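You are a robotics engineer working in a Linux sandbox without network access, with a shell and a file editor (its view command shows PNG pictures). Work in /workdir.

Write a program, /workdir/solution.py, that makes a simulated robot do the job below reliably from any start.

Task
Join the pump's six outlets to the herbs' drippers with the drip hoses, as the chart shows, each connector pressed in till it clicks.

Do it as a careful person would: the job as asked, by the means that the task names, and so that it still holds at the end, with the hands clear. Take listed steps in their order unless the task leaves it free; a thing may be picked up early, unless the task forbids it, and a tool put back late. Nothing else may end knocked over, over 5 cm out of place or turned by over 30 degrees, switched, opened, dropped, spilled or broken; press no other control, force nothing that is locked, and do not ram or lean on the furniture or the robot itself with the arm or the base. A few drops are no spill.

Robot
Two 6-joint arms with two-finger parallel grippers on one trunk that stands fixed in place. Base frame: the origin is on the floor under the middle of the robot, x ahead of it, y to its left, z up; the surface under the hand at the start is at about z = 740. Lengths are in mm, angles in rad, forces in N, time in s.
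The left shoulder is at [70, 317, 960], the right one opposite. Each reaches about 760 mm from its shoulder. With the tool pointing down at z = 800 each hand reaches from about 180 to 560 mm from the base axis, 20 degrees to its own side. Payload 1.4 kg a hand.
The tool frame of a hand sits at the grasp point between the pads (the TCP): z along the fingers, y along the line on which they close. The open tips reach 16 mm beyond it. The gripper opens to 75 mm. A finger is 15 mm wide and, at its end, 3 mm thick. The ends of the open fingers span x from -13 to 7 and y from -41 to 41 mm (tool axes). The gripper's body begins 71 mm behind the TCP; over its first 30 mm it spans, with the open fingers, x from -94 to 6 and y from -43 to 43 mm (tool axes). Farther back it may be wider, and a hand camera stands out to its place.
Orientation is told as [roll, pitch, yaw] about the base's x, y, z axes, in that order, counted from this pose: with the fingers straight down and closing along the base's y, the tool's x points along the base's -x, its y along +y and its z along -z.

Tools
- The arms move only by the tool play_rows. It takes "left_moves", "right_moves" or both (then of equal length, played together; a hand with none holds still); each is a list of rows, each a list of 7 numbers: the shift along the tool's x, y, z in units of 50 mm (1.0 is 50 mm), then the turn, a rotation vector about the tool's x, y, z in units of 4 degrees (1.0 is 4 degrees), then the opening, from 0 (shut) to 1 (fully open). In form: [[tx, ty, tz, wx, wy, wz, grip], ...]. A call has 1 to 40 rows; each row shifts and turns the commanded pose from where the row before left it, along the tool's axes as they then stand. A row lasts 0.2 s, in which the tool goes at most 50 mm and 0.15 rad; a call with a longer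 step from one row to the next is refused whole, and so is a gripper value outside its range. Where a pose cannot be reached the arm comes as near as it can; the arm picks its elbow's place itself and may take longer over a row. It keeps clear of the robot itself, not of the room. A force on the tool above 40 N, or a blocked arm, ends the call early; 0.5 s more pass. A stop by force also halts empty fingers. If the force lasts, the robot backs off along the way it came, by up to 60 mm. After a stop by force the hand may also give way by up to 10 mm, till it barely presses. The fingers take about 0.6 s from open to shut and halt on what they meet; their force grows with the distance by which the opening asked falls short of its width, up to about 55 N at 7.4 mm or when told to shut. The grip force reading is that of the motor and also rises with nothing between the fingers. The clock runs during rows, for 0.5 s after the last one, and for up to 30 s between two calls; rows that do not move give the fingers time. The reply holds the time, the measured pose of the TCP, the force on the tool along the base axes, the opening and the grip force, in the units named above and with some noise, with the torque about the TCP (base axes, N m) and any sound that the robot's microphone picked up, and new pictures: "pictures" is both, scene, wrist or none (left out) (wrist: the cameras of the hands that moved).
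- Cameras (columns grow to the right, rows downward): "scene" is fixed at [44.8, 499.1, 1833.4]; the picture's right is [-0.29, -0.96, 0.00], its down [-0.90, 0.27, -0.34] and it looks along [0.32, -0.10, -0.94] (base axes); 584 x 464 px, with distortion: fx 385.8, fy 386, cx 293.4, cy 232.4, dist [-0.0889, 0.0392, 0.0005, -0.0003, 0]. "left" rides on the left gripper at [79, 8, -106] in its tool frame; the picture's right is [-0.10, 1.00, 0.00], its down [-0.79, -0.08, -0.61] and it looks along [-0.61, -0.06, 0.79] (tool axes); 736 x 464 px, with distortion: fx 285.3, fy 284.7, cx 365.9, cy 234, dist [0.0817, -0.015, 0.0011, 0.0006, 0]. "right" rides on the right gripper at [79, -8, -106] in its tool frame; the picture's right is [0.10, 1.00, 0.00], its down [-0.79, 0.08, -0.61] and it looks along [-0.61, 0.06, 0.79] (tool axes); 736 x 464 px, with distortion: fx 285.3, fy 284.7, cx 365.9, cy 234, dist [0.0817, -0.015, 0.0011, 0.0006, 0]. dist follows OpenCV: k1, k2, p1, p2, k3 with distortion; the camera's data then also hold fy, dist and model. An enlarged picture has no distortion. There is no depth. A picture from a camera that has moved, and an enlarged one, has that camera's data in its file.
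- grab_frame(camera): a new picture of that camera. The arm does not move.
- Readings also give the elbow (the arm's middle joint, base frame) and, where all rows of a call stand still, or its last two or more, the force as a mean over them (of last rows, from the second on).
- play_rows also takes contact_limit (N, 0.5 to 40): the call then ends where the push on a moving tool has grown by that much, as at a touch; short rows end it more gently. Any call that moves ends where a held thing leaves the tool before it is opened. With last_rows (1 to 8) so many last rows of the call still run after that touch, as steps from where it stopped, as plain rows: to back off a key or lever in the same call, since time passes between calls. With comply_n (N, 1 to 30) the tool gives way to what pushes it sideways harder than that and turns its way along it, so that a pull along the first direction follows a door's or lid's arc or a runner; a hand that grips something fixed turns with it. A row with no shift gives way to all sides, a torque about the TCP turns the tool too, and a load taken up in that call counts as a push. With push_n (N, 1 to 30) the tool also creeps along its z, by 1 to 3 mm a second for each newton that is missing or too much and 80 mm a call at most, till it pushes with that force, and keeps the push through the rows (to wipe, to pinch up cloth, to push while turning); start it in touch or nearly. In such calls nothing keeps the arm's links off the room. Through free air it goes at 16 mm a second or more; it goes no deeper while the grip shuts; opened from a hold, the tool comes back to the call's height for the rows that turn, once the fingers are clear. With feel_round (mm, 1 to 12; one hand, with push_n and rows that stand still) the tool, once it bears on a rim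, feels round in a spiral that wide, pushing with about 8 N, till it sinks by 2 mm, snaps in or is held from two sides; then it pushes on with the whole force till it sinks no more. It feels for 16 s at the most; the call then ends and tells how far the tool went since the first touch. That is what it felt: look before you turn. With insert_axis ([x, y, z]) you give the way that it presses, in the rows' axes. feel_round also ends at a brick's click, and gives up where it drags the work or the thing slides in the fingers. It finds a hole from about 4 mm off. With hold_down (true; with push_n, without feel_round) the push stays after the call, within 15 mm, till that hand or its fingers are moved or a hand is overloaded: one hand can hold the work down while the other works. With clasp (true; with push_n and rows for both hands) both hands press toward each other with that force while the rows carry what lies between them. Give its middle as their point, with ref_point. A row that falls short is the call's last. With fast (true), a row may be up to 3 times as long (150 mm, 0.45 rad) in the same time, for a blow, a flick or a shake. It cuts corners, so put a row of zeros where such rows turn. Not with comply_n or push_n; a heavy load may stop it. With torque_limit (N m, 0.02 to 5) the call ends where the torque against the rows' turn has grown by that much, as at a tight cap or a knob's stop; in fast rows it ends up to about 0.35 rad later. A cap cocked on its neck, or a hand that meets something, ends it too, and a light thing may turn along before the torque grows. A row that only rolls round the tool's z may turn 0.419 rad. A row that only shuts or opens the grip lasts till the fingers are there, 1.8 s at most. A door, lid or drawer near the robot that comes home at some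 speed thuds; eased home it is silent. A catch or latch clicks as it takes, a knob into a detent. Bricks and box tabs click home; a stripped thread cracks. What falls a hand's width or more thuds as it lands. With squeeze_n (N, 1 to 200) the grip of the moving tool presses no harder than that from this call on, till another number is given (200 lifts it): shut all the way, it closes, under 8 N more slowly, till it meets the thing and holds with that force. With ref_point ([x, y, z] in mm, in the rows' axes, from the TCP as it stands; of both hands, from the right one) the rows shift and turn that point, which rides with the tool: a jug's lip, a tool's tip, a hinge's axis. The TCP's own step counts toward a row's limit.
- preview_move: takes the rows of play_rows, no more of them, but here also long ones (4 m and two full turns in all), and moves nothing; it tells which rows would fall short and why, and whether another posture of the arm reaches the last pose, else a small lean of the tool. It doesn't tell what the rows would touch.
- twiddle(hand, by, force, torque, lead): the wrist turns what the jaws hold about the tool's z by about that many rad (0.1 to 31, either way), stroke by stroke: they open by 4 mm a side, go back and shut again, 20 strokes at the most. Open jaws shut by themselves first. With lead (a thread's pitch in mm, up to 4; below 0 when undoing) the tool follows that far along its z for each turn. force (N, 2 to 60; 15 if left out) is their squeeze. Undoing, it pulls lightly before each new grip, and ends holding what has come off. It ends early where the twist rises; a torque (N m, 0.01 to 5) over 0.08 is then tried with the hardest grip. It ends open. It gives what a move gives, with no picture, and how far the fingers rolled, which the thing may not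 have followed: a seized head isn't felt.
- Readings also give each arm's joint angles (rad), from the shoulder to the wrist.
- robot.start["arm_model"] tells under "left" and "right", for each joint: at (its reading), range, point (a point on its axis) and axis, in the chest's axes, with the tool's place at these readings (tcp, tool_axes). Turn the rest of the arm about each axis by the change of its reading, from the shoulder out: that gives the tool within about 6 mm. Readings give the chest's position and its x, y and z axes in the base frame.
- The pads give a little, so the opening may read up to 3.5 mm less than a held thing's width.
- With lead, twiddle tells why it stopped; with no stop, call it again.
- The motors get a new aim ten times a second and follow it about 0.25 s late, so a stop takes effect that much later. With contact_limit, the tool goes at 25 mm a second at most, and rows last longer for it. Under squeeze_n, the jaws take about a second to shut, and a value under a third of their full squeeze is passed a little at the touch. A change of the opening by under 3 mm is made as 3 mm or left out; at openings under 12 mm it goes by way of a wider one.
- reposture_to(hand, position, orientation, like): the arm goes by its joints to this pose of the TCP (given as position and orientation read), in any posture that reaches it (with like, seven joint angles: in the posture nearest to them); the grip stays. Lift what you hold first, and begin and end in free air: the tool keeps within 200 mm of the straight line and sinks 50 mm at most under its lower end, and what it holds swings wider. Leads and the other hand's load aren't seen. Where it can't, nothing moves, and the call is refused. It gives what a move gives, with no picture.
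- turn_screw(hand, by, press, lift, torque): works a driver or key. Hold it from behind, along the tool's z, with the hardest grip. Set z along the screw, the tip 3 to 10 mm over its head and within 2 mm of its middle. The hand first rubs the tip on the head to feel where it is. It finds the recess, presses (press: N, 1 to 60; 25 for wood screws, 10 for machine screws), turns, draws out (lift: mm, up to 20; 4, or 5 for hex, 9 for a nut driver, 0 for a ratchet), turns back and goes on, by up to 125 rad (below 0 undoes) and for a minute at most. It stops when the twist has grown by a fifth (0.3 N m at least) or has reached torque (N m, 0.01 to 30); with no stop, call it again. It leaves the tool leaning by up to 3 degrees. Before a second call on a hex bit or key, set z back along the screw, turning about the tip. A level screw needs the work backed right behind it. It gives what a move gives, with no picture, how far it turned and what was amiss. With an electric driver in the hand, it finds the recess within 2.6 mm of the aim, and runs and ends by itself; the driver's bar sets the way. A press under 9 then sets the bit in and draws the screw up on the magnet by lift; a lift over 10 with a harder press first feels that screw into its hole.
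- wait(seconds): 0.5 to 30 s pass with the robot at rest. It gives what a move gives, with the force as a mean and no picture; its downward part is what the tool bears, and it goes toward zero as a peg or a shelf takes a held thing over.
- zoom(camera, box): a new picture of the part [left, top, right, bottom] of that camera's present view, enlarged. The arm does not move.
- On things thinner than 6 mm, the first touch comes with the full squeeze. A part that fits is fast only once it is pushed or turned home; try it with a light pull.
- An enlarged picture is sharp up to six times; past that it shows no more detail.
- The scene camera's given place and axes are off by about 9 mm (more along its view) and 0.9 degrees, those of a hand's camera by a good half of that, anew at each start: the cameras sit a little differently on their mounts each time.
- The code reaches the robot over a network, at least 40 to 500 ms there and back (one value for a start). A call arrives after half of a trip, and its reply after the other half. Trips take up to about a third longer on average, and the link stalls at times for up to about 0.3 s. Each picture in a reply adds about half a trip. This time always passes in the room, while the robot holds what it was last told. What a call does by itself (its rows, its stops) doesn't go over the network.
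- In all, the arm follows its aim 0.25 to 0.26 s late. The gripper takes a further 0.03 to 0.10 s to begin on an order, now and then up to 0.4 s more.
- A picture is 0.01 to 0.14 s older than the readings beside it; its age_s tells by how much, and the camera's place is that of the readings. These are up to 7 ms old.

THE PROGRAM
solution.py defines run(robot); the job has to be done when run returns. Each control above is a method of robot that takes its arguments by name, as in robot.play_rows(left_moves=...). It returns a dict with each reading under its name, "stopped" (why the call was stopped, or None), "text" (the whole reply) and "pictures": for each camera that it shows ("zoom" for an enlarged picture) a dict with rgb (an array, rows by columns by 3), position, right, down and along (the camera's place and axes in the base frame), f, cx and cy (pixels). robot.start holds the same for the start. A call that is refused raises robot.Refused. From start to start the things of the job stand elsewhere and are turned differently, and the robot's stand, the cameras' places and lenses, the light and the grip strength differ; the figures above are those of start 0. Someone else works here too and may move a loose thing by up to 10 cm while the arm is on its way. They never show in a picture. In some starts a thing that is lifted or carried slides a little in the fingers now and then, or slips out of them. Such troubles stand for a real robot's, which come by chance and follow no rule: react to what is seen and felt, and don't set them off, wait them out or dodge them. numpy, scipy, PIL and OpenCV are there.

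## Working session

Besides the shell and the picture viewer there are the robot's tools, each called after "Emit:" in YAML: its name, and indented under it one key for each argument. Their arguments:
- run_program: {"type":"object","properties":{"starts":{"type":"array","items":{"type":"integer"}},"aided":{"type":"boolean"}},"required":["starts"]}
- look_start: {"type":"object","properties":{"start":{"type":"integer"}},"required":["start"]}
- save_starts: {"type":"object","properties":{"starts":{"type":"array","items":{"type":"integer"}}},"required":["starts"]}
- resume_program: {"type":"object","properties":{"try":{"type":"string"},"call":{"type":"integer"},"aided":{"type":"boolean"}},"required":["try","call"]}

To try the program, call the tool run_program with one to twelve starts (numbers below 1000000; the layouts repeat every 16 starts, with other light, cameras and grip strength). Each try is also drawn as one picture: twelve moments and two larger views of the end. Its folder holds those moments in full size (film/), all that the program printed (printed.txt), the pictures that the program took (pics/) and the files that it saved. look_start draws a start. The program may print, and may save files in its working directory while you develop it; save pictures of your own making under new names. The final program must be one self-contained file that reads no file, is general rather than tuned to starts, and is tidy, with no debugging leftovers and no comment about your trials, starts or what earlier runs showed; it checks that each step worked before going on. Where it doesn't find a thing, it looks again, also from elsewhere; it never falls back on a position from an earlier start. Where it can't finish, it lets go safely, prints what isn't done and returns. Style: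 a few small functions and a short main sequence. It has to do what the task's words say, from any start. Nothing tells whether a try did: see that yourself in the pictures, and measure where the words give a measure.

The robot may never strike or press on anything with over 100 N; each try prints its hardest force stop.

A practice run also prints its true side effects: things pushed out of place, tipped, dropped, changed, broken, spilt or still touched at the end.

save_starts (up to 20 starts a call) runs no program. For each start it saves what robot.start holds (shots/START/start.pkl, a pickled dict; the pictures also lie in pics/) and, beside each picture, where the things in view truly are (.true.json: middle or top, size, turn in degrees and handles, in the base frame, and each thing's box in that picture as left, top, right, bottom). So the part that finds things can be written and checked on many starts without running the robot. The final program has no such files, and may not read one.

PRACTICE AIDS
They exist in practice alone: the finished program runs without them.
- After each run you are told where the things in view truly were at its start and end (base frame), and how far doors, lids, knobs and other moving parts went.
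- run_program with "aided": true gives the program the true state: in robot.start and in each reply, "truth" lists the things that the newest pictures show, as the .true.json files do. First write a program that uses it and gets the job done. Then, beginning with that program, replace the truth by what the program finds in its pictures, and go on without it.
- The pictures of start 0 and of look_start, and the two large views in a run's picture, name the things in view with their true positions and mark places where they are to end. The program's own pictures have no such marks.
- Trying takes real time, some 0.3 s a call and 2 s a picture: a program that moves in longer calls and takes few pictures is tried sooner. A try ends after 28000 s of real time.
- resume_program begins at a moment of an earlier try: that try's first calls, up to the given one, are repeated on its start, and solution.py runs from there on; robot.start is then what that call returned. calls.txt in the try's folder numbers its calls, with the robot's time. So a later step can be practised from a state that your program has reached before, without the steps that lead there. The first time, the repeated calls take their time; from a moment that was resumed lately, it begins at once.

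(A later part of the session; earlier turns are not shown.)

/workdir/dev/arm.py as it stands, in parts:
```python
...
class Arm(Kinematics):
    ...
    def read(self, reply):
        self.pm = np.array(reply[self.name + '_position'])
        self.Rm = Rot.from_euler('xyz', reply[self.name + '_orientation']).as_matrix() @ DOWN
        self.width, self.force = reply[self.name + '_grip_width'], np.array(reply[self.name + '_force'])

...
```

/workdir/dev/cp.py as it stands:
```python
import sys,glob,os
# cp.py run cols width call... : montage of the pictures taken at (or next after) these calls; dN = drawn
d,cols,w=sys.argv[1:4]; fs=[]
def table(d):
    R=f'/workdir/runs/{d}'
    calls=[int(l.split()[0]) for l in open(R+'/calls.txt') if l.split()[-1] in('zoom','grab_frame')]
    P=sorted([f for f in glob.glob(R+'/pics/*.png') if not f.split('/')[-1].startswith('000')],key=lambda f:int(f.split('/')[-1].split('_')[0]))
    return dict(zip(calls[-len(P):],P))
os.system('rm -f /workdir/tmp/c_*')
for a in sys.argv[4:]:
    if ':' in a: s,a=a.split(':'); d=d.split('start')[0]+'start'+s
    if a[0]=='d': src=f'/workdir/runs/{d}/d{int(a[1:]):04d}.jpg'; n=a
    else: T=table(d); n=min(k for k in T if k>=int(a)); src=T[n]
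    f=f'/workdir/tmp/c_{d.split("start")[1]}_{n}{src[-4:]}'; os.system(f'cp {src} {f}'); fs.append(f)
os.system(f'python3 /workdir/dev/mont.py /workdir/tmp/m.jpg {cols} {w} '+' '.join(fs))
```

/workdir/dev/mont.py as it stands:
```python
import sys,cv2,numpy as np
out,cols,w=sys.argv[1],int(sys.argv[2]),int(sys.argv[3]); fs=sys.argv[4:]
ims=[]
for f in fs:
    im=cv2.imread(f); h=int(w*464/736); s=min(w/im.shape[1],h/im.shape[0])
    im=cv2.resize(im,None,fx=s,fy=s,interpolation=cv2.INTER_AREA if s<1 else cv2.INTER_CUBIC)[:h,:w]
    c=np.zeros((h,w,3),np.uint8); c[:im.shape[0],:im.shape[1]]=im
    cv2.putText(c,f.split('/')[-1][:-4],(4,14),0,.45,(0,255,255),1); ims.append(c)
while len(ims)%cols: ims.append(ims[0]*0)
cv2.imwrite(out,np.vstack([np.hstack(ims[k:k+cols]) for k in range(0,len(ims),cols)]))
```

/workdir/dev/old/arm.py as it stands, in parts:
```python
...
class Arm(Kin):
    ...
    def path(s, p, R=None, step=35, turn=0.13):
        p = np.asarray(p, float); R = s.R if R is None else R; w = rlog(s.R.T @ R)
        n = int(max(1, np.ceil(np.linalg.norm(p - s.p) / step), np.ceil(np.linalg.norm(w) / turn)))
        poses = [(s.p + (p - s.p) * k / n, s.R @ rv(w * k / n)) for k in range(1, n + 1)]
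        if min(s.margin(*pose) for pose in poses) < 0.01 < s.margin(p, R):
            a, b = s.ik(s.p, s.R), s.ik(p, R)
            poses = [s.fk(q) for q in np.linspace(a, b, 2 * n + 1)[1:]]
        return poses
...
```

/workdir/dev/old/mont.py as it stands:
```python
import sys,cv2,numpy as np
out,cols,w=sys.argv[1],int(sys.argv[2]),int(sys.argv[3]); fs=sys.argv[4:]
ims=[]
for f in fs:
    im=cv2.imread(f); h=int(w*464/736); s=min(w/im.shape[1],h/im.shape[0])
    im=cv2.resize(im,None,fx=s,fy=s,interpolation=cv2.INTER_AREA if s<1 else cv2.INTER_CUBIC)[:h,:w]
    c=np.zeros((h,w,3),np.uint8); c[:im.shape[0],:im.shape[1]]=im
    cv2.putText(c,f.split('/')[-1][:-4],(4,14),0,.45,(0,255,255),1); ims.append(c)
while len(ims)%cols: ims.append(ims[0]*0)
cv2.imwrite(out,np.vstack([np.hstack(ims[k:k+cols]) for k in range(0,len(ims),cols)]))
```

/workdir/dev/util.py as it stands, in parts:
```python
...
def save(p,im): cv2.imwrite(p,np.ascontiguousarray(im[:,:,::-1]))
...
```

View /workdir/tmp/m.jpg

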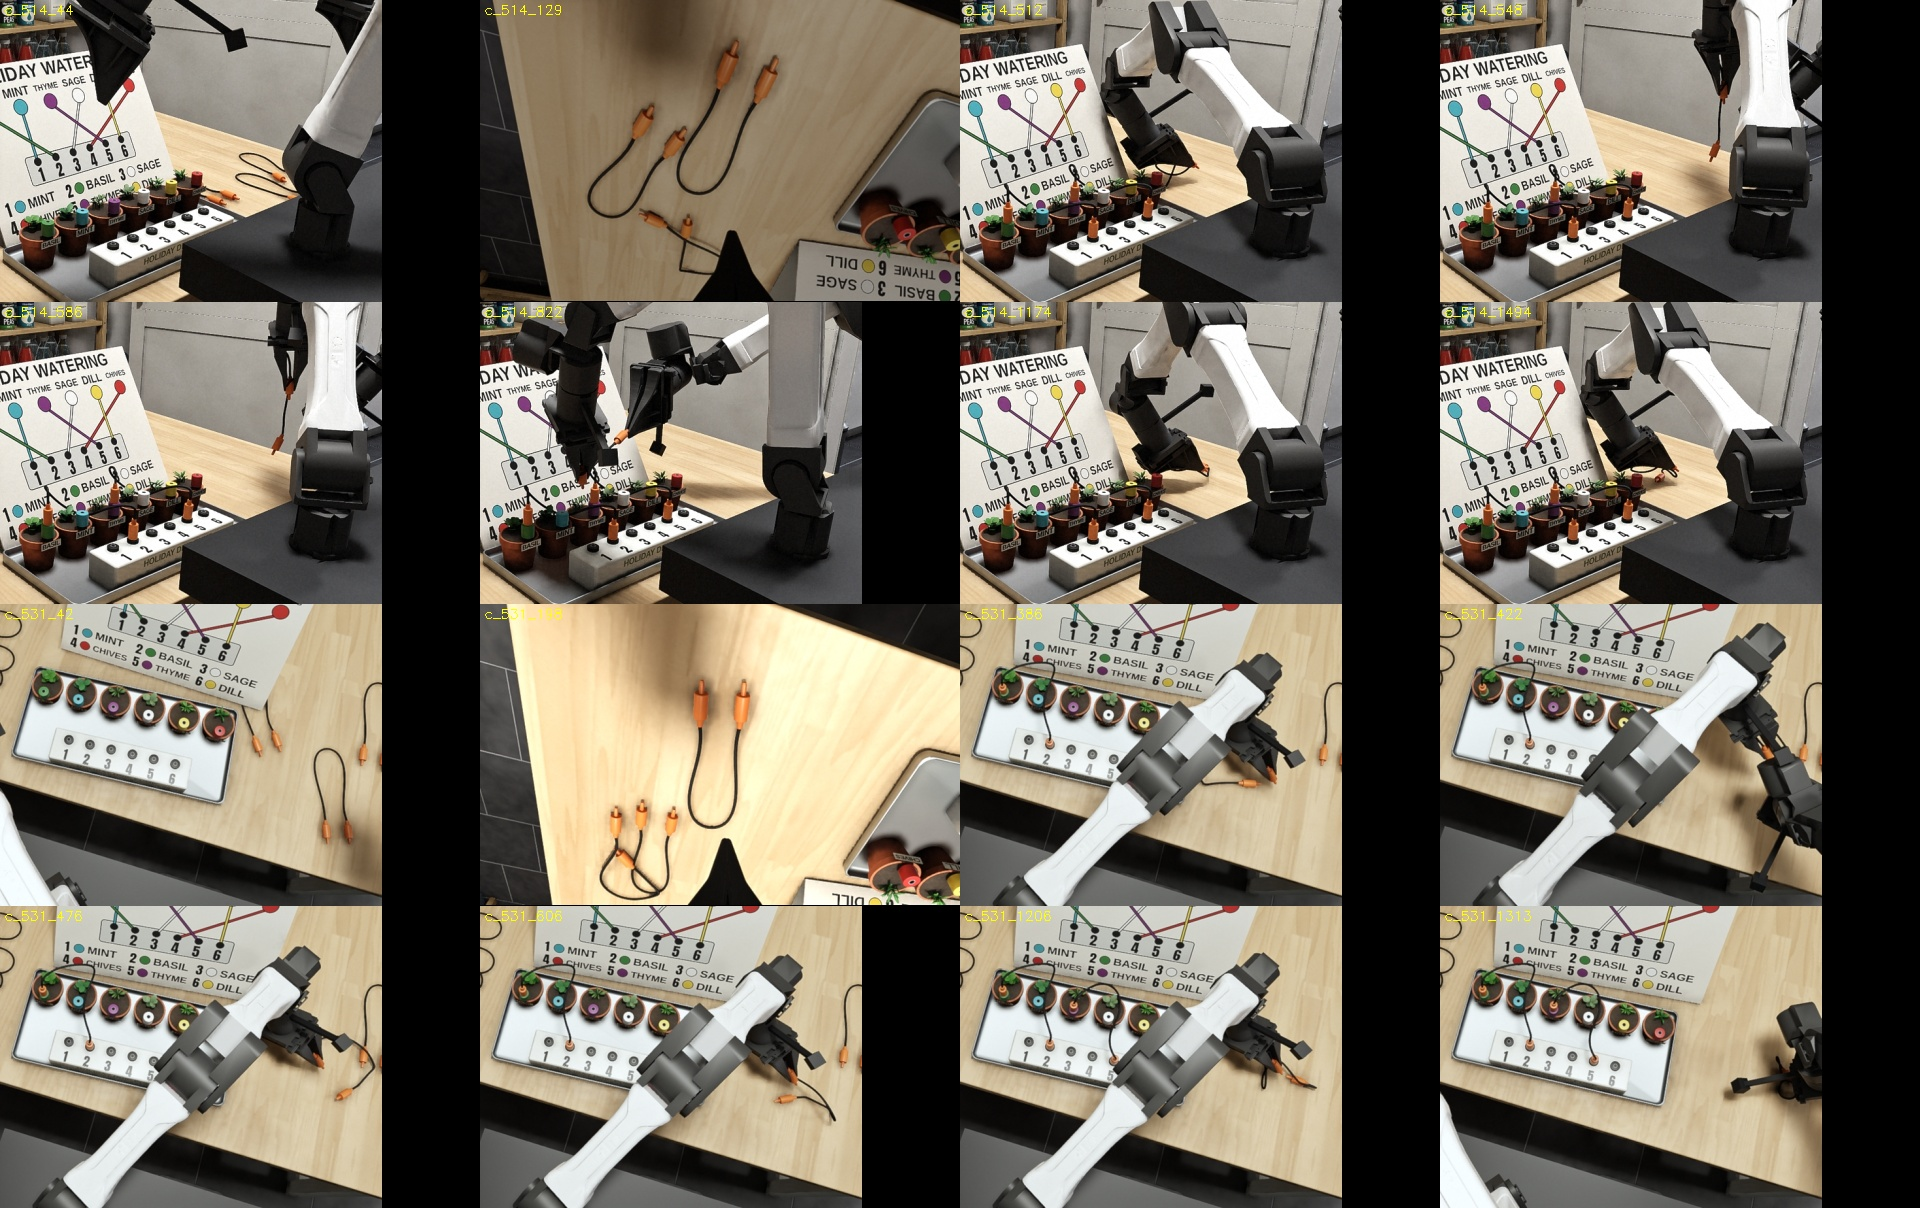

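```bash
cd /workdir; cat > mv.sh <<'E'
#!/bin/bash
awk -v a=$2 -v b=$3 '{ if (match($0,/^\[[0-9]+\]/)) n=substr($0,2,RLENGTH-2)+0; if (n>=a && n<=b) print }' /workdir/runs/$1/log.txt | grep -a "^\[" | grep -av "truth\| fit " | sed 's/array//g; s/  */ /g' | cut -c1-${W:-170}
E
chmod +x mv.sh; ./mv.sh 055_start514 540 549; ./mv.sh 055_start514 808 830 | head -30; grep -a "^\[.*\] lying" runs/055_start514/log.txt | cut -d']' -f1 | uniq | tr '\n' ' '; grep -a "^\[.*\] lying" runs/055_start531/log.txt | cut -d']' -f1 | uniq | tr '\n' ' '
```

```text
[541] R t 884.3 3 cmd [339.1 -96.8 758.6] err [ 0.2 -0.8 -0.4] [0.1 0.2 0.4] F [ 0.6 0.3 -1.2] w 20.0 
[542] R t 885.8 2 cmd [339.1 -96.8 758.6] err [-0.1 -0.4 0. ] [0.1 0.2 0.1] F [0.5 0.2 0. ] w 8.1 
[543] R t 888.2 8 cmd [345.6 -92. 755.6] err [-0.4 -2.1 1.4] [ 0. 0.3 -0. ] F [-5.8 -5. 15.7] w 8.1 
[543] clasp pin (([-5.25, 1.39, 18.94]), ([ 0.93, -0. , -0.36]))
[544] R t 889.7 2 cmd [345.6 -92. 755.6] err [ 1.7 -1.2 1.4] [ 0.1 -0.5 0.1] F [-2.8 -1.2 7.1] w 3.7 
[545] R t 891.1 3 cmd [345.6 -92. 795.6] err [-1. -2.6 -0.9] [-0.3 0.2 0.1] F [-0.5 -0.7 -1.7] w 3.7 
[546] R t 892.6 3 cmd [ 315.6 -144. 795.6] err [5. 4.4 1.9] [ 1.3 -1.2 0.2] F [ 0.5 2.7 -0.3] w 3.7 
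[547] L t 897.8 22 cmd [335.6 -39. 980. ] err [ 7.3 0.4 -19.9] [ 1.2 10.7 17.4] F [ 2.8 -1.7 0.6] w 12.9 stopped in row 20 (right hand): the held thing left the tool; the
[547] TROUBLE a connector slipped from the right hand advance>advance>plug_first_end>lift_both_ends>route>play
[549] L t 899.6 2 cmd [ 342.9 -38.6 1000. ] err [ 1.2 -1.6 1.2] [-0.3 -0.3 -0.1] F [-3.7 4.2 -3.7] w 12.9 
[808] R t 1390.8 2 cmd [ 409. -175.5 752.2] err [-1. 0.7 1.6] [0. 0.5 0.2] F [-3.2 -2.1 7.5] w 20.0 
[809] R t 1392.1 2 cmd [ 409. -175.5 755.8] err [-0.8 0.6 -0.7] [0.1 0.4 0.2] F [ 0.4 -0.2 -1.1] w 20.0 
[811] R t 1393.7 1 cmd [ 409.2 -175.8 755.8] err [-1.2 1.3 -0.9] [0.1 0.4 0.4] F [ 0.6 0.2 -0.7] w 20.0 
[812] R t 1395.2 2 cmd [ 409.2 -175.8 755.8] err [-0.3 1.1 -1. ] [-0.1 0.1 0.4] F [1.4 0.8 0.1] w 8.1 
[813] R t 1397.6 8 cmd [ 408.9 -167.8 752.8] err [ 0.3 -0.1 1.5] [-0.1 -0.3 0.2] F [ 0.6 -2.5 6.7] w 8.1 
[813] clasp pin (([-4.8 , 0.32, 17. ]), ([ 0.83, 0. , -0.56]))
[814] R t 1399.0 2 cmd [ 408.9 -167.8 752.8] err [ 0.3 -0.1 1.4] [ 0. -0.2 0.2] F [-1. -2.2 5.1] w 4.1 
[815] R t 1400.5 3 cmd [ 408.9 -167.8 792.8] err [-1.6 -2.4 -1.7] [-0.4 0.4 0.1] F [ 0.2 0.1 -1.4] w 4.1 
[816] R t 1401.6 1 cmd [ 408.9 -167.8 792.8] err [-1.6 -2.4 -1.8] [-0.4 0.4 0.1] F [ 1. 0.3 -0.8] w 4.1 
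[817] L t 1410.5 40 cmd [411.3 -62.3 934.7] err [ 1.7 -1.6 -7.4] [0.1 0.4 0.1] F [-3.6 -1.6 -9. ] w 12.9 
[818] L t 1414.4 15 cmd [428.9 -62.8 980. ] err [ -6.2 -2.3 -13.2] [ 0.2 2.4 -0.3] F [ 6.1 -10.3 -13.2] w 12.9 
[819] L t 1416.3 5 cmd [428.9 7.2 980. ] err [ -0.2 -13.5 3.9] [-3.5 0.1 -0.6] F [ 2.9 -7.7 -0.1] w 12.9 
[819] R t 1416.3 5 cmd [ 408.9 -167.8 930. ] err [ 4. 12.9 1.7] [ 3.5 -0.8 0.9] F [ 0.5 3.6 -0.7] w 3.7 
[820] L t 1420.2 15 cmd [370.3 429.1 960. ] err [ 2.3 -25.9 1. ] [-8. -1.2 -0.3] F [ 3.9 -9.6 -0.1] w 12.9 
[820] R t 1420.2 15 cmd [419.1 248.2 927. ] err [-2.2 1. -3.4] [ 0.5 -1.6 0.2] F [-7.3 4.4 2.6] w 3.7 
[821] L t 1421.8 4 cmd [363.4 427.8 880. ] err [ 2.3 -29.6 4.2] [-9.3 -1.4 -1.1] F [ 2.9 -10.4 5.2] w 12.9 
[821] TROUBLE a hose is taut advance>advance>plug_first_end>plug_in>find_hole>hover>steer
[823] L t 1423.9 3 cmd [370.3 429.1 960. ] err [-2.5 -9.8 0.9] [-3.2 0.9 0.5] F [-2.7 -4.1 -3.1] w 12.9 
[823] R t 1423.9 3 cmd [389.1 273.2 937. ] err [ 3.9 -2.4 -9.9] [-0.5 -0.4 -0.4] F [-0.4 3. 0.5] w 3.7 
[824] L t 1425.2 2 cmd [370.3 429.1 912.8] err [-2.8 -8. 2.2] [-3. 0.9 0.4] F [-0.6 -4.1 2.7] w 12.9 
[825] follow 7 [ 0.99 5.03 -0.69] [0.26 0.04 0.04] [ 2 3 7 9 10 11] [6, 2, 6, 4, 3, 1, 2, 1, 2, 2, 2, 1, 1, 1, 2, 1, 1, 1, 2, 1, 1, 3, 1, 2, 1]
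[826] L t 1435.2 2 cmd [364.4 432.5 879.3] err [ -0.8 -17.5 -0. ] [-5. 0.1 -0.5] F [ 3.4 -6.2 3.4] w 12.9 
[826] TROUBLE a hose is taut advance>advance>plug_first_end>plug_in>find_hole>hover>steer
[828] L t 1437.2 3 cmd [371.3 434.1 960. ] err [ -0.4 -24.9 2.5] [-6.7 -0.8 -0.2] F [ -0.7 -10.7 0.3] w 12.9 
[828] R t 1437.2 3 cmd [420.1 253.2 997. ] err [ -4.8 2.4 -11.3] [-1.4 0.5 -0.2] F [ 1.4 13. -3.6] w 3.7 
[829] L t 1438.5 2 cmd [371.3 434.1 912.1] err [ 2.3 -35.4 5.6] [-10.5 -1.2 -0.6] F [ 2.5 -11.9 8.9] w 12.9 
[829] TROUBLE a hose is taut advance>advance>plug_first_end>plug_in>follow>steer
[133 [161 [189 [337 [461 [1281 [1310 [1339 [1438 [202 [333 [498 [523 [549 [671 [698 [727 [867 [898 [927 [955 [983 [1011 [1040 [1068 [1096 [1126 [1155 [1271 [1301 [1322 [1350 [1363 [1376 [1389 [1402 [1415 [1428 [1441 [1454 [1467 [1478 [1491 [1504 [1517 [1547 
```

```bash
cd /workdir; python3 dev/cp.py 055_start514 3 640 461 1281 1339 531:333 498 671 867 1271 1350
```

```text
(no output)
```

View /workdir/tmp/m.jpg

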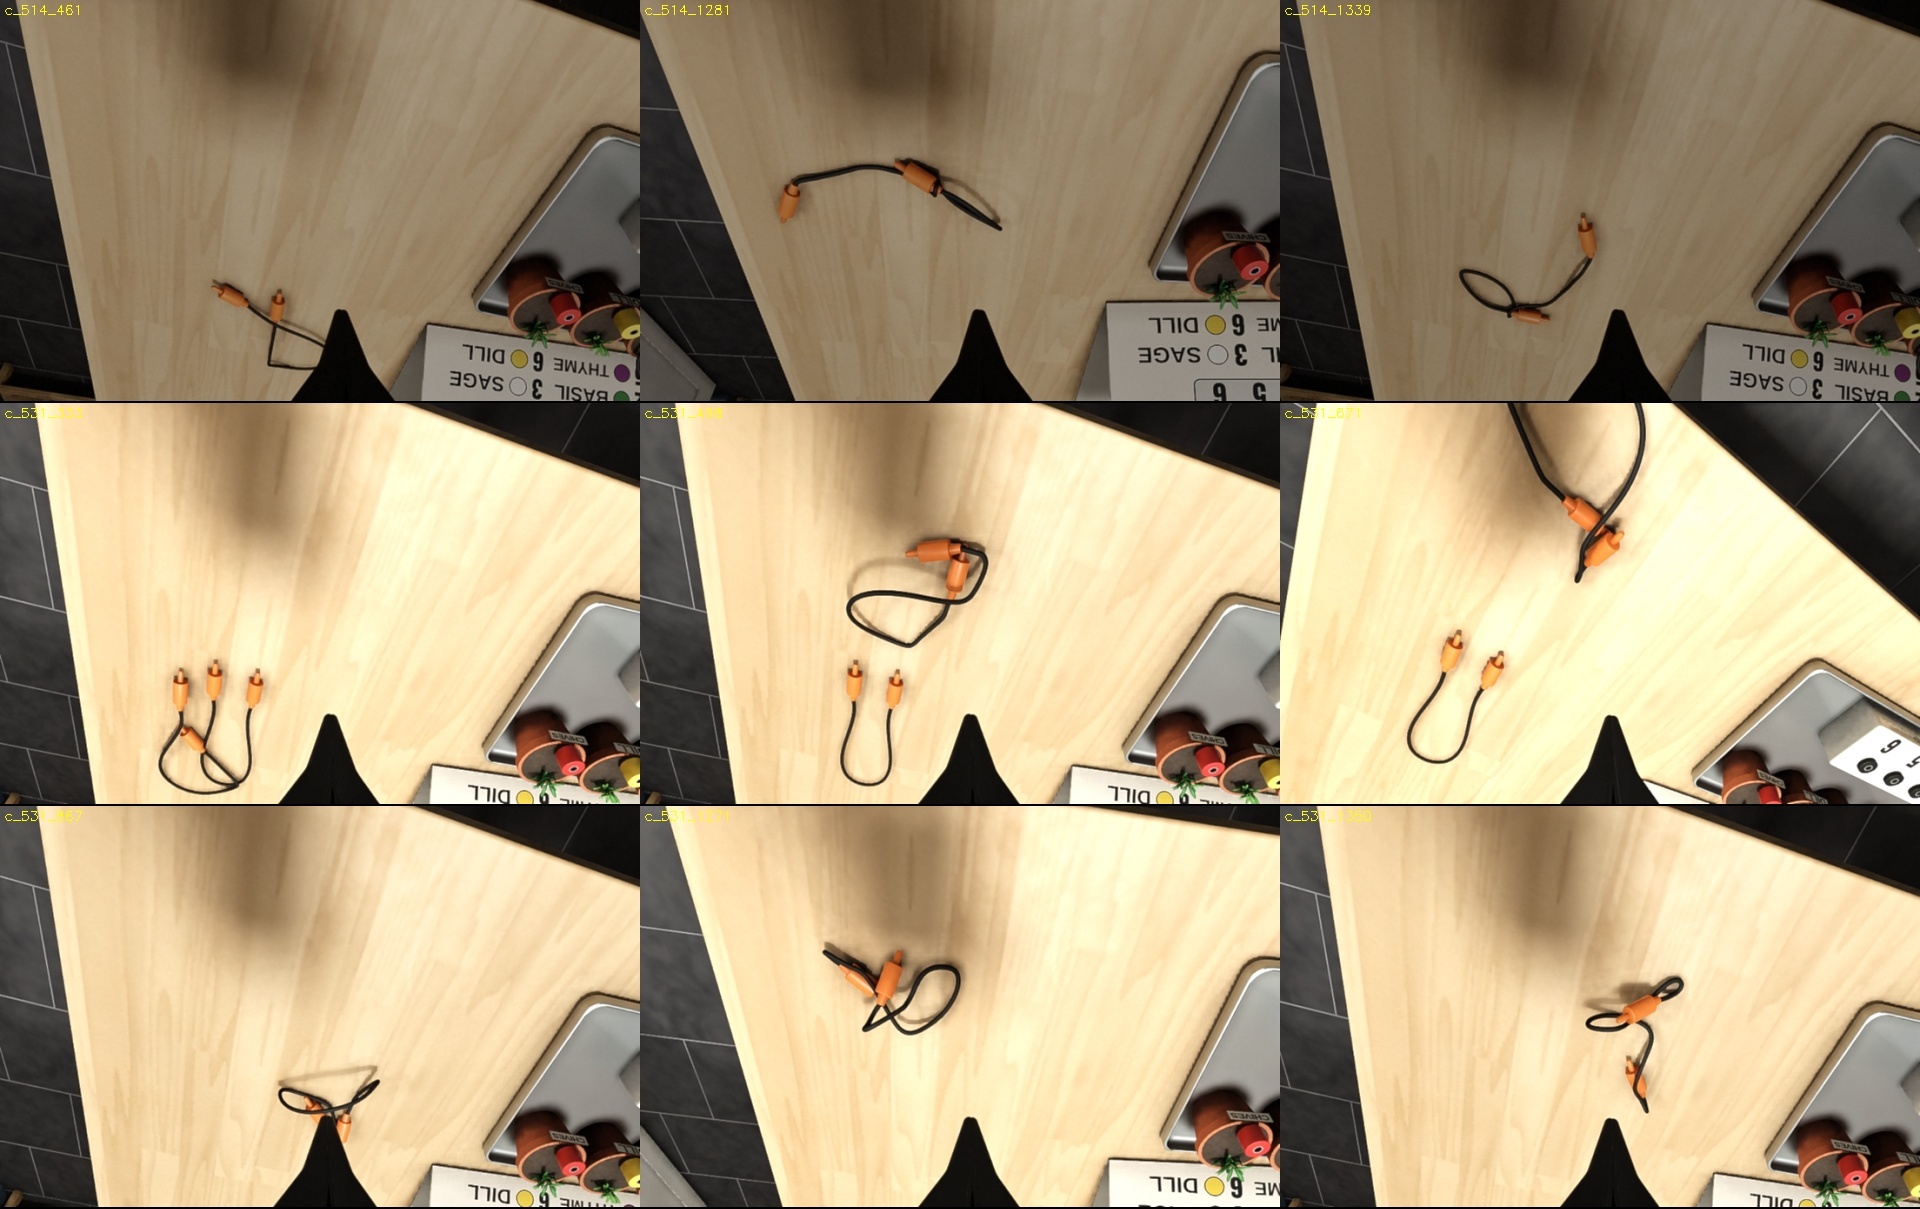

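```bash
cd /workdir; cat > dev/t57.py <<'E'
import re,glob,os,sys
from PIL import Image,ImageDraw
ims=[]
for d in sorted(glob.glob('runs/05[2-5]_start*')):
    if not os.path.isdir(d): continue
    s=int(d.split('start')[1])
    if s%16 not in(2,3): continue
    L=open(d+'/log.txt',errors='ignore').read()
    c=re.findall(r'\[(\d+)\] CAUGHT \[\]',L)
    if not c: continue
    n=int(c[0])-1
    calls=[int(l.split()[0]) for l in open(d+'/calls.txt') if l.split()[-1] in('zoom','grab_frame')]
    P=sorted([f for f in glob.glob(d+'/pics/*.png') if not f.split('/')[-1].startswith('000')],key=lambda f:int(f.split('/')[-1].split('_')[0]))
    T=dict(zip(calls[-len(P):],P))
    T2=re.findall(r'TROUBLE (.*)',L)
    k=sum('take_second_end' in t for t in T2); m=sum('lift_both' in t or 'taut' in t or 'blocked' in t for t in T2)
    im=Image.open(T[n]).convert('RGB').crop((40,130,600,464)).resize((392,234))
    ImageDraw.Draw(im).text((3,3),f'{d[5:8]} {s} L{s%16} land{k} lift{m}',fill=(0,0,255),font_size=20); ims.append(im)
W=5; M=Image.new('RGB',(392*W,234*((len(ims)+W-1)//W)))
for i,im in enumerate(ims): M.paste(im,(392*(i%W),234*(i//W)))
M.save('tmp/m.jpg',quality=88); print(len(ims))
E
python3 dev/t57.py
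```

```text
31
```

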